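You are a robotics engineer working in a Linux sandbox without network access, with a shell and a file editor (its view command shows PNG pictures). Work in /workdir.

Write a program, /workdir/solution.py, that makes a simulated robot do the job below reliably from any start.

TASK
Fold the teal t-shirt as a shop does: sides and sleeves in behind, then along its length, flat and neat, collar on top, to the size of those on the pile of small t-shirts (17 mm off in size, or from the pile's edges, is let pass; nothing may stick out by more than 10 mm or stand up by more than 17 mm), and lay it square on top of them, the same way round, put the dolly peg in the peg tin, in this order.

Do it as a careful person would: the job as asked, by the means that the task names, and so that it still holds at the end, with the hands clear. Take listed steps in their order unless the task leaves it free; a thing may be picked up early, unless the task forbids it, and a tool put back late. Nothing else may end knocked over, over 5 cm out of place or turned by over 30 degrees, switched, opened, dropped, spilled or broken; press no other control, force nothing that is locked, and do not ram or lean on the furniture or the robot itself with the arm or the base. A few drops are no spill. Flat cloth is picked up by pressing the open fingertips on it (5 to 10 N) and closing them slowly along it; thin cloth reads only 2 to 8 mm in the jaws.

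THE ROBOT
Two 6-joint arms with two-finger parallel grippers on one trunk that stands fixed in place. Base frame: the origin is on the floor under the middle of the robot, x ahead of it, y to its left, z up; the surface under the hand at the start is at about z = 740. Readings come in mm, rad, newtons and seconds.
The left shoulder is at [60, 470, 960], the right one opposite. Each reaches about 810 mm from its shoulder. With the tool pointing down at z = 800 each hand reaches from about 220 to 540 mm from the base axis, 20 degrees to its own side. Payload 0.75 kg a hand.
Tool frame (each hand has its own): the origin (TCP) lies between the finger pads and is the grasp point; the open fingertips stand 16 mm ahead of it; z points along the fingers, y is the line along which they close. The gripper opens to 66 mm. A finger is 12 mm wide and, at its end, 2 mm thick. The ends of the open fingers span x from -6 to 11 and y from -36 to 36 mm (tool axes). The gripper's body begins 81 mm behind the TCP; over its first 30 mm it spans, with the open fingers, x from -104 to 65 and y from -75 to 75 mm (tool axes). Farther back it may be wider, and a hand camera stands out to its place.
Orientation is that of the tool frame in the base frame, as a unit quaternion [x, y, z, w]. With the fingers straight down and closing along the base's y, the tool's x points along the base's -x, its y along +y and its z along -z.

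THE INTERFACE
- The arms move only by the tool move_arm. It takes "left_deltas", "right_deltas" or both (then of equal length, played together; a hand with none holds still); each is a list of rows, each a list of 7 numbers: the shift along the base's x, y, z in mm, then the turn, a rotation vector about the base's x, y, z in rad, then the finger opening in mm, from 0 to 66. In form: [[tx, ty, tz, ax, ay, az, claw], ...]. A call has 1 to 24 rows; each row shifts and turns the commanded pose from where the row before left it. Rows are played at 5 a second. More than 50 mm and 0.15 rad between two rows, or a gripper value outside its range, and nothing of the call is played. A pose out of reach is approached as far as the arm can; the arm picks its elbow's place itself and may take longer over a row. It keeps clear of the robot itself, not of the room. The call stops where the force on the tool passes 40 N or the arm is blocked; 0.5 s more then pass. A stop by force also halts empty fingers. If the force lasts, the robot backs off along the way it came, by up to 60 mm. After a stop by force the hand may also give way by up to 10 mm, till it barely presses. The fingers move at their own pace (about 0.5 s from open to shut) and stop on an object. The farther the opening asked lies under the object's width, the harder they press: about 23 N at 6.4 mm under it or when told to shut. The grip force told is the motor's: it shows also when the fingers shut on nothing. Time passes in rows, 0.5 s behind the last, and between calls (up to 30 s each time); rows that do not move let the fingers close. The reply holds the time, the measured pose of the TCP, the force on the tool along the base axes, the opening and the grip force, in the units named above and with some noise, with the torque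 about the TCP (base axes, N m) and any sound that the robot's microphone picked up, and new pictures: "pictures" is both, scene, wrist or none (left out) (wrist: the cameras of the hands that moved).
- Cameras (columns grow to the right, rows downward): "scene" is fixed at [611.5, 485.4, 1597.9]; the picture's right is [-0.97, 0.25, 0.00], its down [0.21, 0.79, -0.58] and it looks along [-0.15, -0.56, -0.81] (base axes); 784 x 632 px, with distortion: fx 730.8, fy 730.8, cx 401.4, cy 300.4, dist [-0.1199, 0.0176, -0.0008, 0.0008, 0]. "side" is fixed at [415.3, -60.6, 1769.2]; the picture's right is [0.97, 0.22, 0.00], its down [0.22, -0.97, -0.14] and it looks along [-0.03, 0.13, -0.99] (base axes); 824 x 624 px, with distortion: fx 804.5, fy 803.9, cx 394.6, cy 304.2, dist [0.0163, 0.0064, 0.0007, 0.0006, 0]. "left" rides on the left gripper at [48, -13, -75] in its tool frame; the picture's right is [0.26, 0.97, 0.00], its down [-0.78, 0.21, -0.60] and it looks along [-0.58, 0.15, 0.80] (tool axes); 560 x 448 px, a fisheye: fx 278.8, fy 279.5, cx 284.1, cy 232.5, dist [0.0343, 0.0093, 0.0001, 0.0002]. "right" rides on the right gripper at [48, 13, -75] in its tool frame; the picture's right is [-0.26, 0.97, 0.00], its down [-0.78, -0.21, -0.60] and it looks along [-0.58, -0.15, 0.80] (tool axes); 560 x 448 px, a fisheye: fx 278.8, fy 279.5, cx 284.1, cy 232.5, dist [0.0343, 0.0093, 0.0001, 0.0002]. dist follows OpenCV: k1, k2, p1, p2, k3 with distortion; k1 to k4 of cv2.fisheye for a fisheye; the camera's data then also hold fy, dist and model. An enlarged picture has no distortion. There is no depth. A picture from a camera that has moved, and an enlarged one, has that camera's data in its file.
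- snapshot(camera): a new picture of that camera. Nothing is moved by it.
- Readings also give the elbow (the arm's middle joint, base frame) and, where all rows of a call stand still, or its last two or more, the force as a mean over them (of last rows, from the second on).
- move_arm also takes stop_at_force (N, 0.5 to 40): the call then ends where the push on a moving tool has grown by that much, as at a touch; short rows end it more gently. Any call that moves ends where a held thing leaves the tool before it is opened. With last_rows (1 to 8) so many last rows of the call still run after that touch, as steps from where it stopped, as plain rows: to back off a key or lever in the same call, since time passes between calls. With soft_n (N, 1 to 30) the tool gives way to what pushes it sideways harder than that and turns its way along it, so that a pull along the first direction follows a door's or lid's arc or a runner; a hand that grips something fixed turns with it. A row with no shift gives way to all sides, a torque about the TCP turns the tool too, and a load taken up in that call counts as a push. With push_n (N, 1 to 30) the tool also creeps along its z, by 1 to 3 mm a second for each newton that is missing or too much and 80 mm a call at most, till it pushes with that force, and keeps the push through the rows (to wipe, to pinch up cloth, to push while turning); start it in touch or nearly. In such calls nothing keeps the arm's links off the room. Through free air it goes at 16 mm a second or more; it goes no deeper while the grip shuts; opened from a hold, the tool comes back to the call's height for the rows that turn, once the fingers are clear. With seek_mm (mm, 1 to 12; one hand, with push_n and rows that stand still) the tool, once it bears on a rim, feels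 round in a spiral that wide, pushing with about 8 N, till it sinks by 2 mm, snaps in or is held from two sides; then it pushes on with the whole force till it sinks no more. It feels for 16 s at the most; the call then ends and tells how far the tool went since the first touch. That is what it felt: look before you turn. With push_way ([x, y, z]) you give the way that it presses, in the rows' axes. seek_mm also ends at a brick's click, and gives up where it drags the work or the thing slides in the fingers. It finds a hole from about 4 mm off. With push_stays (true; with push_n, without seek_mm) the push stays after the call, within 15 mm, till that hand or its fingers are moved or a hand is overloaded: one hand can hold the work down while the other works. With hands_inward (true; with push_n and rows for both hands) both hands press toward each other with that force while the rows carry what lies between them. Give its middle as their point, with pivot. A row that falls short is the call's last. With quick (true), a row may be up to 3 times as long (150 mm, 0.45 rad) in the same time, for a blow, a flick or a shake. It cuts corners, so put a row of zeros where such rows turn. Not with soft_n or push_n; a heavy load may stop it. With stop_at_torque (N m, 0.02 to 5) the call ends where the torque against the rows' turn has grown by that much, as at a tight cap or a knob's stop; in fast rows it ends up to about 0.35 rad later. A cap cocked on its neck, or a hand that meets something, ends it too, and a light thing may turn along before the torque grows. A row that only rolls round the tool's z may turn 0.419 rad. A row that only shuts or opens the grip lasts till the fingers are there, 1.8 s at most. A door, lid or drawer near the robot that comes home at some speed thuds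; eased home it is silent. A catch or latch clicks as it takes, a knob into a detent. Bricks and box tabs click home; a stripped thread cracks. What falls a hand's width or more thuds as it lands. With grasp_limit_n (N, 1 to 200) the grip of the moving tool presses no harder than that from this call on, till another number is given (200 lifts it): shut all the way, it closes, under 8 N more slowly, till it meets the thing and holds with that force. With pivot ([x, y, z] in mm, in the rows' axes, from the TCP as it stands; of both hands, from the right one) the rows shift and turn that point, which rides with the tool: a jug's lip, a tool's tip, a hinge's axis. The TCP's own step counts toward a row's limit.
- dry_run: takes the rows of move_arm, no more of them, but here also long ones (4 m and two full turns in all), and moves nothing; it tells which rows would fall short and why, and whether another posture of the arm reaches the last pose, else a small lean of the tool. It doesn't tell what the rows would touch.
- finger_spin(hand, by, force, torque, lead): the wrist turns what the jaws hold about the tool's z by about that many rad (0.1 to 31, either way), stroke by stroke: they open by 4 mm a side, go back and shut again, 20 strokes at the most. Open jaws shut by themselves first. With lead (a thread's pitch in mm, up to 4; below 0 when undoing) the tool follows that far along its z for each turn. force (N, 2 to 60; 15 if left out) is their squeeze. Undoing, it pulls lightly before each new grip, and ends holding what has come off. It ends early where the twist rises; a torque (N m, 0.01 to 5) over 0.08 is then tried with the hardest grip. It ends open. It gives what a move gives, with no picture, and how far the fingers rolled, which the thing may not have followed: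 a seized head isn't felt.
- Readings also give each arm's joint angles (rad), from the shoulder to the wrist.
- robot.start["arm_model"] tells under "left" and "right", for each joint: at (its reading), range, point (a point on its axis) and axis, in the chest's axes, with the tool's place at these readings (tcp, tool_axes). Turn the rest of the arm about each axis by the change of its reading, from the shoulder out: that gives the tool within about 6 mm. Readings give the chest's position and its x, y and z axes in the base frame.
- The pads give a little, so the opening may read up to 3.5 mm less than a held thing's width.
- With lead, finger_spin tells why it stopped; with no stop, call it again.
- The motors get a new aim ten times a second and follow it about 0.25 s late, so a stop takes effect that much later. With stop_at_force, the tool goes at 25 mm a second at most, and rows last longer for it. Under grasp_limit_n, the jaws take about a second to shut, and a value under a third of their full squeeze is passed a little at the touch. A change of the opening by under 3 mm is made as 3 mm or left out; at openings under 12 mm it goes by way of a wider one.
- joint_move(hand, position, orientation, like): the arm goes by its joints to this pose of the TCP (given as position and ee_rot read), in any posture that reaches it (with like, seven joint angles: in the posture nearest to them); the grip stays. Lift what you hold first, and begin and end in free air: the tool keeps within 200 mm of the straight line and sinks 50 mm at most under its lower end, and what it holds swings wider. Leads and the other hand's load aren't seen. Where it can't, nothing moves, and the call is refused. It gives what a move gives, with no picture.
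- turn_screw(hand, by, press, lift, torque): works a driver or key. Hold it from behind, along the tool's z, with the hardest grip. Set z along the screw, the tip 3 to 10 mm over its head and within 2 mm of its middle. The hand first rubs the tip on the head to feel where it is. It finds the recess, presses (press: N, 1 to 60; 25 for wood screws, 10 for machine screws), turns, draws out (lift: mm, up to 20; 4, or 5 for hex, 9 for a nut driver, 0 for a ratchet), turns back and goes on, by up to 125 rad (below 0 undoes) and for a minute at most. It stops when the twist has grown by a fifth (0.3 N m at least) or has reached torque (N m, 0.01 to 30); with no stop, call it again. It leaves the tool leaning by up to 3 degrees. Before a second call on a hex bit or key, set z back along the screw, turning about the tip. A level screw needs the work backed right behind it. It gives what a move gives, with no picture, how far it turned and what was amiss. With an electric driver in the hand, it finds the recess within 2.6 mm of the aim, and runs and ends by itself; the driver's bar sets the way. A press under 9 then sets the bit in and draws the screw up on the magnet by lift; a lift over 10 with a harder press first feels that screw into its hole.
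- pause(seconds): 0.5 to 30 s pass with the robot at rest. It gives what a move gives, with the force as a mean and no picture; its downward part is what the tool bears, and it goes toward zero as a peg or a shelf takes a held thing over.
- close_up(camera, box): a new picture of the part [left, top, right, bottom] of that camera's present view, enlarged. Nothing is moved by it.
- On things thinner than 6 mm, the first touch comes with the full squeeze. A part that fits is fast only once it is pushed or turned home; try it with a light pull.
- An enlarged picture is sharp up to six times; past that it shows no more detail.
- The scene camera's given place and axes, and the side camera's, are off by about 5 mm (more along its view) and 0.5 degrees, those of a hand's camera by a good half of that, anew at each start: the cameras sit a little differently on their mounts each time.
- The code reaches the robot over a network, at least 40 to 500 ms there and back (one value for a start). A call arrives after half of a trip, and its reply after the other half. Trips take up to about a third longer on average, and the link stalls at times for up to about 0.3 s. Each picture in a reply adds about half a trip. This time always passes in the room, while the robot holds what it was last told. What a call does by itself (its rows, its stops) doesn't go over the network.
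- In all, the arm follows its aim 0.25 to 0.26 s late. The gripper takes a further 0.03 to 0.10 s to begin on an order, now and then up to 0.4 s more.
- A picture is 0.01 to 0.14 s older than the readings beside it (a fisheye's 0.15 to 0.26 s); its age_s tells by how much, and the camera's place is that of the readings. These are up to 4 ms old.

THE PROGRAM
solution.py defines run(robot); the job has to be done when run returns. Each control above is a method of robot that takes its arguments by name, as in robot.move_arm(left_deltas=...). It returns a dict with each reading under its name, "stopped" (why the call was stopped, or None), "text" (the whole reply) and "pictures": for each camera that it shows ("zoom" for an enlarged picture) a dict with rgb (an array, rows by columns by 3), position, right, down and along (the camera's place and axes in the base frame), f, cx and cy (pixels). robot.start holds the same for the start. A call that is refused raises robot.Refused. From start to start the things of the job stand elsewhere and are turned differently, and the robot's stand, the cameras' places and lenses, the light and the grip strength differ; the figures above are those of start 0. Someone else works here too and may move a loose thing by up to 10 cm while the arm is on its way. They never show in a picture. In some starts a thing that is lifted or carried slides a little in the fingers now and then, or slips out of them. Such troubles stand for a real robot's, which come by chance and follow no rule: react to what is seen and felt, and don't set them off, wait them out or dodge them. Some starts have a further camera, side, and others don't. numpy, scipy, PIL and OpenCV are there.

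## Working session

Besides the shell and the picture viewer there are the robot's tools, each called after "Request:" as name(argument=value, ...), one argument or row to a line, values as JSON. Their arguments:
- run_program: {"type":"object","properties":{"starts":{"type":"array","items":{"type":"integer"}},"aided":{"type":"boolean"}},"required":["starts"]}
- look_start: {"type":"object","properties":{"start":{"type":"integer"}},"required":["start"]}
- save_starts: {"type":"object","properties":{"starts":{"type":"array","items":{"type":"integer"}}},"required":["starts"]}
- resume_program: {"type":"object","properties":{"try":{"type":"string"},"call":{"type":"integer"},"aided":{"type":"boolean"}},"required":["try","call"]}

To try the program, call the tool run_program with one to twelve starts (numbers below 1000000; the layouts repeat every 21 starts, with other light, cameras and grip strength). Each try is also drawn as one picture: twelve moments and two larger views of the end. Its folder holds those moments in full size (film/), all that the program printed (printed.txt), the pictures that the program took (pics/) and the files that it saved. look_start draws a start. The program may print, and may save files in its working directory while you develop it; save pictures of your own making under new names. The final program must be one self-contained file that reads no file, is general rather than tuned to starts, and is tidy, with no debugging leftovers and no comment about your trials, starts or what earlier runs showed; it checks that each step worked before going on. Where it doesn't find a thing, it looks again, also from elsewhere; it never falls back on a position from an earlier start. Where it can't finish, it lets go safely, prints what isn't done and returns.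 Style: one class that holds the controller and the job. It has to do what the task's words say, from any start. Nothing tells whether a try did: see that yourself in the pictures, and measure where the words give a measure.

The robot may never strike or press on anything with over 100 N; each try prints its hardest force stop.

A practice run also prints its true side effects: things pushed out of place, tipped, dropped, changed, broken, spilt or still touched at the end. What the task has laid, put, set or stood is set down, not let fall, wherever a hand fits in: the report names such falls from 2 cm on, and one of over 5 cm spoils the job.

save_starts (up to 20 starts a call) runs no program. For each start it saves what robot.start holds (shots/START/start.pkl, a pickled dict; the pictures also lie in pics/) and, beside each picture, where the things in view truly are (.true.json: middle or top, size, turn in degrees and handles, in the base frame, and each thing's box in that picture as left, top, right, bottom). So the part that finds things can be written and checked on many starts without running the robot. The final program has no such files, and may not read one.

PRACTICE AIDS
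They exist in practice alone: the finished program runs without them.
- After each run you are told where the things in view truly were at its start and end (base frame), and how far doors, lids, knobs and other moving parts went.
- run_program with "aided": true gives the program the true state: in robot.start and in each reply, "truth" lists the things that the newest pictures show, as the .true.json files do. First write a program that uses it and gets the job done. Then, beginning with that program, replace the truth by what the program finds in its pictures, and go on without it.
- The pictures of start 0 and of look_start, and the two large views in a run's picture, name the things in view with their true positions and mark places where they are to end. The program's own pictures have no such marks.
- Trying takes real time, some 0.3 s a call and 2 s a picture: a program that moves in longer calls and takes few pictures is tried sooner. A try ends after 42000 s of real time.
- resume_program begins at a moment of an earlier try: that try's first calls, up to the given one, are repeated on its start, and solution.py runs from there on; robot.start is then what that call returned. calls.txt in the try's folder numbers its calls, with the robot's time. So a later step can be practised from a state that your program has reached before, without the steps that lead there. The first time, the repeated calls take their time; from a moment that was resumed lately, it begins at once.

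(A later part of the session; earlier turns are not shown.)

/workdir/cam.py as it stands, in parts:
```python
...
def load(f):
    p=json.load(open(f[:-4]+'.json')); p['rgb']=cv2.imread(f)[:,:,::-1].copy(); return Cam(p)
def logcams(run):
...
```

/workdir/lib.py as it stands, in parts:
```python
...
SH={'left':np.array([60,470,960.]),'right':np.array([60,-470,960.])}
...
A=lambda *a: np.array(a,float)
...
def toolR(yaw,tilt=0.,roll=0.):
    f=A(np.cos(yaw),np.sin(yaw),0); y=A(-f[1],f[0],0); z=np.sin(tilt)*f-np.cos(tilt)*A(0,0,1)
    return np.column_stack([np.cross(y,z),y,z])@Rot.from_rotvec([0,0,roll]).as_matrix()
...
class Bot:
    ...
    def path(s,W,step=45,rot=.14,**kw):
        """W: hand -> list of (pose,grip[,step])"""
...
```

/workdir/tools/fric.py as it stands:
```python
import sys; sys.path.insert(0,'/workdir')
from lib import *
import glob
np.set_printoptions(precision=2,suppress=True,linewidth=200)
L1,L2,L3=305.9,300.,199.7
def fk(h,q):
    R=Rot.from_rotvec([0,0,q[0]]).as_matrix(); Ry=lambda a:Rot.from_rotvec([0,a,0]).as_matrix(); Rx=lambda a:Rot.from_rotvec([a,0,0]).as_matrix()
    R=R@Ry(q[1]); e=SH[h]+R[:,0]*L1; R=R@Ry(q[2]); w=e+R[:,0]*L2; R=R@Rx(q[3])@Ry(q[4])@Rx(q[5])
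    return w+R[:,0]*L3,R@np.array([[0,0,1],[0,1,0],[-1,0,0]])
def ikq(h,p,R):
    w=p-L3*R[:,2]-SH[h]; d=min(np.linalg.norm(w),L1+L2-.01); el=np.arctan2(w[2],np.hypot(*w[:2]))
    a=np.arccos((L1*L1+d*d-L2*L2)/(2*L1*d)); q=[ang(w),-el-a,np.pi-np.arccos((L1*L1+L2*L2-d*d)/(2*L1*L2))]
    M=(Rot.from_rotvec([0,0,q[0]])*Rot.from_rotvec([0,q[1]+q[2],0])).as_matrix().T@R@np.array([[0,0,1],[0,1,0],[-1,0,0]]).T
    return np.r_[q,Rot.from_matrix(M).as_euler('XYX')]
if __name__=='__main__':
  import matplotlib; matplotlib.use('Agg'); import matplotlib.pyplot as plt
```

View /workdir/view/a.png

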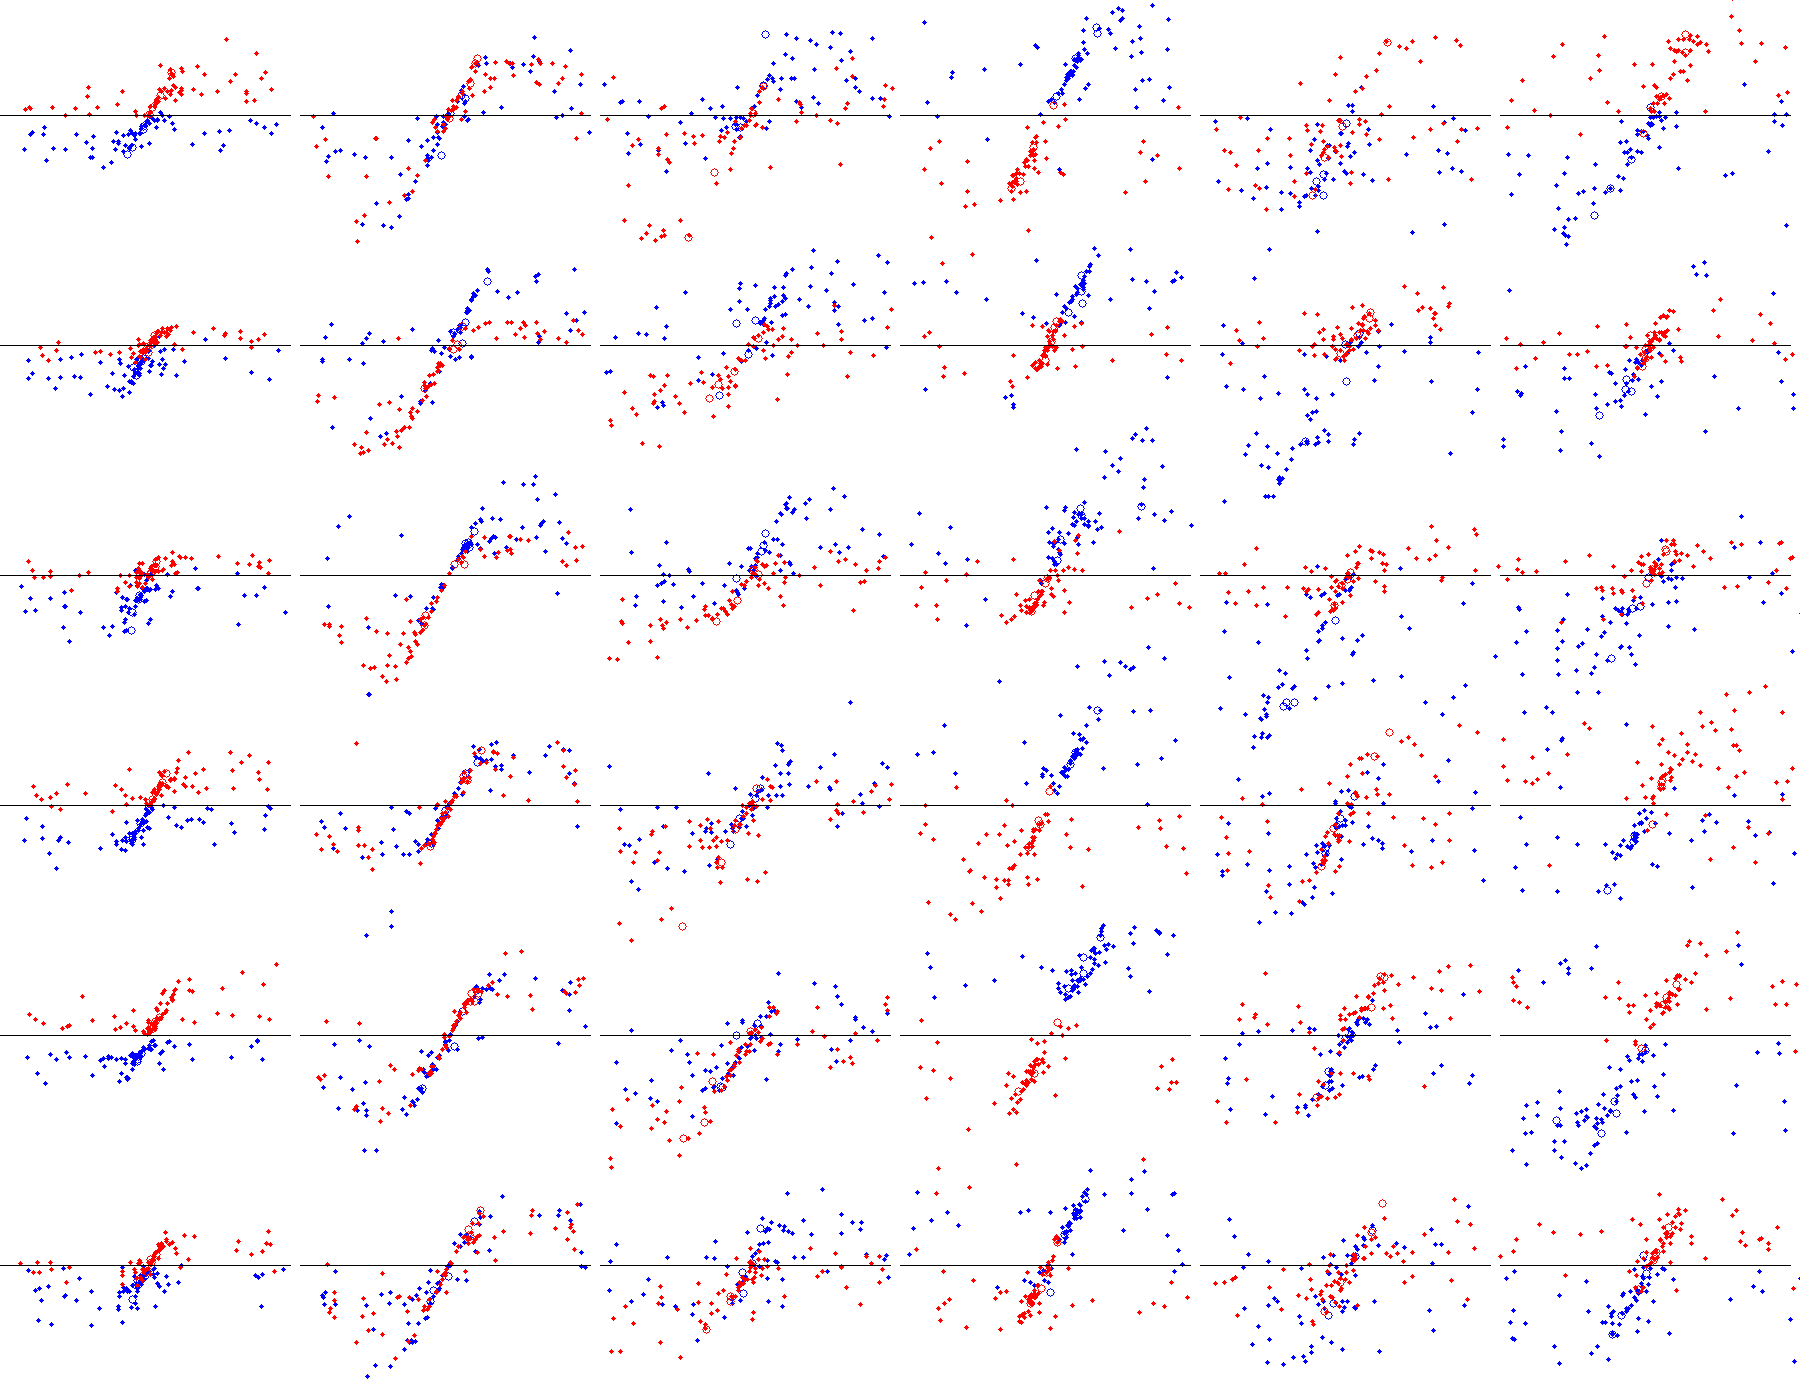

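```bash
cd /workdir; cat > tools/fric2.py <<'E'
import sys; sys.path.insert(0,'/workdir/tools'); sys.path.insert(0,'/workdir')
from fric import *
import glob
from scipy.optimize import least_squares
im=np.full((6*230,6*300,3),255,np.uint8)
for ri,f in enumerate(sorted(glob.glob('runs/011_*/log.pkl'))):
    log=pickle.load(open(f,'rb'))
    for h in SH:
        QR=np.array([ikq(h,np.array(e[h+'_position']),Rot.from_quat(e[h+'_ee_rot']).as_matrix()) for e in log])
        def xy(p):
            QC=np.array([ikq(h,e['cmd'][h][0]+p[:3],e['cmd'][h][1]@Rot.from_rotvec(np.radians(p[3:6])).as_matrix()) for e in log[1:]])
            return np.degrees(QC-QR[:-1]),np.degrees(QC-QR[1:])
        def res(p):
            x,y=xy(p); return (np.clip(x,p[12:]-p[6:12],p[12:]+p[6:12])-y).ravel()
        r=least_squares(lambda p:np.r_[res(p),p[12:]*.5],np.r_[np.zeros(6),.3,1,.6,.4,.4,.3,np.zeros(6)],loss='soft_l1',f_scale=.2,max_nfev=15)
        print(f[9:15]+h[0],r.x[:6],r.x[6:12],r.x[12:],res(r.x).reshape(-1,6).std(0),np.round(log[0][h+'_ee_rot'],3))
        X,Y=xy(r.x)
        for j in range(6):
            for a,c in zip(X[:,j],Y[:,j]):
                a=np.sign(a)*min(abs(a),4+np.log(max(abs(a),4)/4)); cv2.circle(im,(int(j*300+150+a*20),int(ri*230+115-c*40)),2,(255,0,0) if h=='left' else (0,0,255),-1)
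            cv2.line(im,(j*300,ri*230+115),(j*300+290,ri*230+115),(0,0,0))
cv2.imwrite('view/a.png',cv2.resize(im,None,fx=.7,fy=.7,interpolation=cv2.INTER_AREA))
E
rm -f view/a.png; python tools/fric2.py
```

```text
start0l [-0.07 -1.7  10.53  1.17 -0.67  0.13] [0.21 1.01 0.61 0.18 0.31 0.25] [-0.14 -1.01 -0.61 -0.12  0.12 -0.  ] [0.14 0.38 0.33 0.24 0.28 0.3 ] [ 0.    1.    0.01 -0.  ]
start0r [-1.39  2.61  8.35 -1.15 -0.78 -0.09] [0.26 1.07 0.61 0.19 0.31 0.2 ] [ 0.25 -1.2  -0.55  0.2   0.26 -0.  ] [0.25 0.38 0.31 0.26 0.25 0.38] [ 0.    1.   -0.01 -0.  ]
start1l [-0.58  0.68 13.38  1.34 -0.71 -0.27] [0.25 0.88 0.69 0.21 0.24 0.32] [ 0.15 -1.12 -0.29 -0.11  0.07 -0.  ] [0.15 0.31 0.39 0.19 0.33 0.29] [ 0.    1.    0.01 -0.01]
start1r [-0.16 -0.9   3.12 -0.   -0.63  0.1 ] [0.18 1.21 0.59 0.24 0.31 0.26] [-0.07 -1.5  -0.04 -0.04 -0.04 -0.  ] [0.09 0.41 0.35 0.12 0.25 0.16] [ 0.    1.    0.   -0.01]
start2l [-0.2   0.25 11.78  1.16 -0.71  0.03] [0.19 1.1  0.53 0.27 0.25 0.24] [ 0.03 -0.94 -0.3  -0.04 -0.31 -0.  ] [0.13 0.54 0.28 0.23 0.21 0.27] [ 0.    1.    0.01 -0.  ]
start2r [-0.21  1.24  6.3  -0.3  -0.78  0.03] [0.19 1.15 0.58 0.22 0.35 0.26] [ 0.12 -1.3  -0.47 -0.01  0.11 -0.  ] [0.09 0.34 0.32 0.21 0.23 0.22] [-0.  1. -0. -0.]
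start3l [-0.38  0.65 10.61  1.11 -0.77 -0.03] [0.21 0.96 0.63 0.2  0.38 0.22] [ 0.02 -1.15 -0.39  0.06  0.05  0.  ] [0.1  0.29 0.31 0.23 0.25 0.26] [ 0.    1.    0.01 -0.  ]
start3r [-2.24  0.1   5.78 -0.73 -0.8  -0.04] [0.22 0.83 0.48 0.26 0.26 0.24] [ 0.06 -1.12 -0.07 -0.02 -0.02  0.  ] [0.15 0.35 0.21 0.26 0.21 0.27] [ 0.  1. -0. -0.]
start4l [-1.02  0.06  7.32  0.95 -0.53  0.19] [0.18 1.15 0.55 0.21 0.36 0.27] [-0.07 -1.14 -0.53  0.13  0.04  0.  ] [0.12 0.35 0.24 0.24 0.23 0.34] [ 0.    1.    0.01 -0.  ]
start4r [-0.44 -0.77  5.83 -0.83 -0.72 -0.  ] [0.2  0.92 0.68 0.21 0.32 0.31] [ 0.04 -0.85 -0.5   0.07  0.12  0.  ] [0.17 0.36 0.23 0.21 0.21 0.24] [ 0.  1. -0. -0.]
start5l [ 0.08 -1.12  7.39  1.08 -0.73  0.23] [0.19 1.1  0.52 0.22 0.23 0.29] [-0.2  -0.92 -0.32 -0.02 -0.08  0.  ] [0.16 0.42 0.36 0.15 0.3  0.24] [ 0.    1.    0.01 -0.  ]
start5r [-1.41  1.4   7.09 -0.59 -0.84 -0.13] [0.29 0.97 0.5  0.26 0.31 0.32] [ 0.15 -1.15 -0.4   0.09  0.04 -0.  ] [0.12 0.33 0.38 0.2  0.24 0.27] [ 0.  1. -0. -0.]
```

```bash
cd /workdir; cat > tools/fric3.py <<'E'
import sys; sys.path.insert(0,'/workdir/tools'); sys.path.insert(0,'/workdir')
from fric import *
import glob
from scipy.optimize import least_squares
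def chain(h,q):
    R=np.eye(3); p=SH[h].copy(); ax=[];pt=[]
    for a,l,x in zip(np.eye(3)[[2,1,1,0,1,0]],(0,L1,L2,0,L3,0),q):
        ax.append(R@a); pt.append(p); R=R@Rot.from_rotvec(a*x).as_matrix(); p=p+R[:,0]*l
    return np.array(ax),np.array(pt),p
S=[]
for f in sorted(glob.glob('runs/011_*/log.pkl')):
    log=pickle.load(open(f,'rb'))
    for h in SH:
        QR=np.array([ikq(h,np.array(e[h+'_position']),Rot.from_quat(e[h+'_ee_rot']).as_matrix()) for e in log])
        dR=log[0]['cmd'][h][1].T@toolR(0)
        C=lambda d:np.array([ikq(h,e['cmd'][h][0]+d,e['cmd'][h][1]@dR) for e in log])
        Q0=C(A(0,0,8)); Jd=np.stack([C(A(0,0,8)+d)-Q0 for d in np.eye(3)],-1)
        G=[];T=[]
        for q,e in zip(QR,log):
            ax,pt,p=chain(h,q); Jv=np.cross(ax,p-pt); T.append(Jv@e[h+'_wrist_force']/1000+ax@e[h+'_ft_torque'])
            G.append([[-np.cross(ax[j],c-pt[j])[2]/1000*(j<=k) for c,k in((pt[2],1),(pt[3],2),(p,5))] for j in range(6)])
        S.append((QR,Q0,Jd,np.array(G),np.array(T)))
def model(p,i,s):
    QR,Q0,Jd,G,T=s; QC=Q0+Jd@p[20+3*i:23+3*i]; x=np.degrees(QC[1:]-QR[:-1]); y=np.degrees(QC-QR)[1:]
    load=G[1:]@A(p[0],p[1],1); sag=load*A(0,p[2],p[3],p[4],p[5],0); band=p[6:12]+abs(load)*A(0,p[12],p[13],0,p[14],0)
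    return np.clip(x,sag-band,sag+band)-y,y,sag,load
def res(p): return np.r_[np.concatenate([model(p,i,s)[0].ravel() for i,s in enumerate(S)]),p[20:]/8,p[15:20]]
r=least_squares(res,np.r_[1,1,-1,-1,0,0,.2,.5,.3,.2,.3,.25,.3,.3,0,np.zeros(5+36)],loss='soft_l1',f_scale=.2)
p=r.x; print('mass',p[:2],'sag',p[2:6],'band',p[6:12],p[12:15]); print(p[20:].reshape(-1,3).T)
E=np.concatenate([model(p,i,s)[0] for i,s in enumerate(S)]); print('std',E.std(0),'med',np.median(abs(E),0))
for i,s in enumerate(S):
    e,y,sag,load=model(p,i,s); T=s[4][1:]
    print(np.array([np.polyfit(np.radians((y-sag)[:,j]),T[:,j],1)[0] for j in range(6)]).round(0),np.array([np.corrcoef((y-sag)[:,j],T[:,j])[0,1] for j in range(6)]),load.mean(0))
E
python tools/fric3.py; python - <<'E'
import pickle,json,numpy as np
for s in range(0,26):
    d=pickle.load(open(f'shots/{s}/start.pkl','rb')); t=json.load(open(__import__('glob').glob(f'shots/{s}/pics/*scene.true.json')[0]))
    if s==0: print(list(d.keys()))
    if s%3==1: print(s,d['chest position'],d['chest axes'][0],d['arm_model']['left']['point'][1],d['left_position'],d['right_position'],list(d['pictures']))
E
```

```text
['stopped', 'text', 'time_s', 'left_position', 'left_ee_rot', 'left_wrist_force', 'left_ft_torque', 'left_finger_gap', 'left_gripper_force', 'left_joint angles', 'left_elbow', 'right_position', 'right_ee_rot', 'right_wrist_force', 'right_ft_torque', 'right_finger_gap', 'right_gripper_force', 'right_joint angles', 'right_elbow', 'chest position', 'chest axes', 'pictures', 'arm_model']
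1 [-0.1, 0.0, 960.0] [1.0, 0.0, 0.0] [60.0, 470.0, 0.0] [353.2, 17.9, 966.5] [353.7, -466.3, 1013.9] ['scene', 'right', 'left', 'side']
4 [-0.1, 0.0, 959.9] [1.0, -0.0004, 0.0] [60.0, 470.0, 0.0] [269.9, 107.8, 1076.1] [366.7, -201.1, 1044.3] ['scene', 'right', 'left', 'side']
7 [0.0, 0.1, 960.0] [1.0, 0.0, 0.0] [60.0, 470.0, 0.0] [375.5, 184.1, 1014.7] [278.5, -80.7, 1073.4] ['scene', 'right', 'left', 'side']
10 [-0.1, 0.1, 959.9] [1.0, -0.0004, 0.0] [60.0, 470.0, 0.0] [331.3, 124.9, 1022.2] [352.6, -225.0, 1047.9] ['scene', 'right', 'left', 'side']
13 [0.1, 0.0, 959.9] [1.0, 0.0002, 0.0] [60.0, 470.0, 0.0] [349.1, 335.1, 1082.7] [353.0, -24.4, 967.2] ['scene', 'right', 'left', 'side']
16 [0.1, -0.1, 960.0] [1.0, -0.0004, 0.0] [60.0, 470.0, 0.0] [287.0, 45.3, 1053.5] [329.5, -301.3, 1021.8] ['scene', 'right', 'left', 'side']
19 [-0.1, 0.1, 960.1] [1.0, -0.0004, 0.0] [60.0, 470.0, 0.0] [335.6, 114.8, 1050.6] [277.8, -84.5, 1072.5] ['scene', 'right', 'left', 'side']
22 [-0.1, -0.1, 959.9] [1.0, 0.0, 0.0] [60.0, 470.0, 0.0] [289.2, -11.5, 966.5] [412.9, -401.9, 995.0] ['scene', 'right', 'left', 'side']
25 [-0.0, 0.0, 960.0] [1.0, -0.0004, 0.0] [60.0, 470.0, 0.0] [333.6, 118.7, 1019.2] [377.3, -179.9, 1008.0] ['scene', 'right', 'left', 'side']Traceback (most recent call last):
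  File "/workdir/tools/fric3.py", line 15, in <module>
    dR=log[0]['cmd'][h][1].T@toolR(0)
       ~~~~~~~~~~~~~^^^
KeyError: 'left'
```

```bash
cd /workdir; sed -i "s/dR=log\[0\]\['cmd'\]\[h\]\[1\].T@toolR(0)/log[0]['cmd'][h]=(np.array(log[0][h+'_position']),Rot.from_quat(log[0][h+'_ee_rot']).as_matrix()); dR=log[0]['cmd'][h][1].T@toolR(0)/" tools/fric3.py; python tools/fric3.py
```

```text
mass [1.03 0.68] sag [-1.28 -0.35  4.75 -0.49] band [0.24 0.54 0.13 0.37 0.3  0.28] [0.66 0.81 0.32]
[[ 0.56 -1.5  -0.04 -0.06 -0.32 -1.17 -0.31 -1.79 -0.75 -1.01  0.29 -1.58]
 [ 2.16 -2.14  2.4  -0.01  2.54  0.59  4.2  -1.84  3.99 -3.52  2.57 -0.6 ]
 [ 0.8  -2.74  4.68 -5.4   3.4  -4.34  0.39 -4.59 -1.98 -4.03 -1.91 -3.64]]
std [0.21 0.27 0.37 0.32 0.32 0.35] med [0.12 0.1  0.18 0.16 0.18 0.19]
[  -5.   15. -174.    2.   53.   -0.] [-0.04  0.21 -0.67  0.08  0.2  -0.1 ] [0.   0.87 0.52 0.02 0.05 0.  ]
[ -20.   19. -187.    2.   87.    1.] [-0.27  0.28 -0.8   0.1   0.38  0.14] [ 0.    0.85  0.53 -0.01  0.06  0.  ]
[ -23.   23. -196.   11.   73.    1.] [-0.23  0.28 -0.81  0.33  0.27  0.38] [0.   0.82 0.51 0.01 0.05 0.  ]
[ -79.   13. -218.   -5.  127.   -0.] [-0.38  0.2  -0.84 -0.17  0.42 -0.02] [0.   0.99 0.54 0.   0.06 0.  ]
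[ -39.   -1. -237.    2.   32.    1.] [-0.24 -0.02 -0.78  0.06  0.14  0.29] [0.   0.8  0.53 0.02 0.05 0.  ]
[ -65.    9. -279.   10.  144.    2.] [-0.41  0.15 -0.92  0.31  0.47  0.41] [ 0.    0.93  0.52 -0.01  0.05  0.  ]
[ -28.   16. -222.   -1.   60.    0.] [-0.25  0.24 -0.8  -0.04  0.23  0.08] [0.   0.84 0.52 0.01 0.05 0.  ]
[ -28.   -5. -180.    6.   13.    1.] [-0.23 -0.08 -0.75  0.19  0.06  0.23] [ 0.    0.8   0.53 -0.03  0.05  0.  ]
[ -29.    3. -217.   -0.   67.    1.] [-0.19  0.04 -0.79 -0.02  0.23  0.2 ] [0.   0.93 0.55 0.01 0.08 0.  ]
[ -13.   19. -241.    7.  123.    1.] [-0.14  0.3  -0.89  0.19  0.49  0.29] [0.   0.87 0.53 0.   0.06 0.  ]
[ -36.   10. -136.   -3.   24.   -1.] [-0.27  0.17 -0.6  -0.07  0.11 -0.17] [0.   0.81 0.52 0.   0.04 0.  ]
[ -29.   18. -183.   -2.   53.   -0.] [-0.28  0.29 -0.75 -0.06  0.21 -0.03] [ 0.    0.87  0.52 -0.    0.04  0.  ]
```

```bash
cd /workdir; cat > tools/fmask.py <<'E'
import sys; sys.path.insert(0,'/workdir')
from cam import *
out=[]
for h in('left','right'):
    row=[]
    for lo,hi in((60,70),(20,45),(-1,8)):
        acc=[]
        for r in sorted(glob.glob('runs/00[678]_*')):
            for c in logcams(r)[1]:
                if c.name==h and lo<c.e[h+'_finger_gap']<hi: acc.append(c.rgb.max(2)<70)
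        m=(np.mean(acc,0)*255).astype(np.uint8); m=cv2.cvtColor(m,cv2.COLOR_GRAY2BGR)
        for x in range(0,560,50): cv2.line(m,(x,0),(x,447),(0,0,255))
        for y in range(0,448,50): cv2.line(m,(0,y),(559,y),(0,0,255))
        row.append(m)
    out.append(np.hstack(row))
cv2.imwrite('view/a.png',np.vstack(out))
for s in range(0,26,4):
    d=pickle.load(open(f'shots/{s}/start.pkl','rb'))
    for h in('left','right'):
        p=d['pictures'][h]; R=Rot.from_quat(d[h+'_ee_rot']).as_matrix(); print(s,h,((np.array(p['position'])-d[h+'_position'])@R).round(1),(np.array(p['along'])@R).round(3),p['rgb'].shape,p['f'],p['cx'],p['cy'],p['model'])
E
rm -f view/a.png; python tools/fmask.py
```

```text
0 left [ 48.2 -13.  -73.5] [-0.576  0.153  0.803] (448, 560, 3) 278.8 284.1 232.5 fisheye
0 right [ 48.3  12.5 -74.9] [-0.577 -0.152  0.802] (448, 560, 3) 278.8 284.1 232.5 fisheye
4 left [ 48.3 -13.3 -73.3] [-0.578  0.154  0.801] (448, 560, 3) 278.8 284.1 232.5 fisheye
4 right [ 48.7  12.3 -74.6] [-0.577 -0.152  0.802] (448, 560, 3) 278.8 284.1 232.5 fisheye
8 left [ 48.  -13.1 -73.8] [-0.576  0.154  0.803] (448, 560, 3) 278.8 284.1 232.5 fisheye
8 right [ 48.2  12.1 -74.7] [-0.577 -0.153  0.803] (448, 560, 3) 278.8 284.1 232.5 fisheye
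12 left [ 48.1 -13.4 -73.8] [-0.577  0.154  0.802] (448, 560, 3) 278.8 284.1 232.5 fisheye
12 right [ 48.4  12.3 -74.4] [-0.576 -0.153  0.803] (448, 560, 3) 278.8 284.1 232.5 fisheye
16 left [ 48.1 -13.1 -73.4] [-0.575  0.153  0.803] (448, 560, 3) 278.8 284.1 232.5 fisheye
16 right [ 48.5  12.1 -74.7] [-0.576 -0.152  0.803] (448, 560, 3) 278.8 284.1 232.5 fisheye
20 left [ 48.1 -12.9 -73.4] [-0.576  0.152  0.803] (448, 560, 3) 278.8 284.1 232.5 fisheye
20 right [ 48.7  12.4 -74.8] [-0.576 -0.153  0.803] (448, 560, 3) 278.8 284.1 232.5 fisheye
24 left [ 47.8 -13.  -73.9] [-0.576  0.153  0.803] (448, 560, 3) 278.8 284.1 232.5 fisheye
24 right [ 48.8  12.3 -74.8] [-0.577 -0.151  0.803] (448, 560, 3) 278.8 284.1 232.5 fisheye
```

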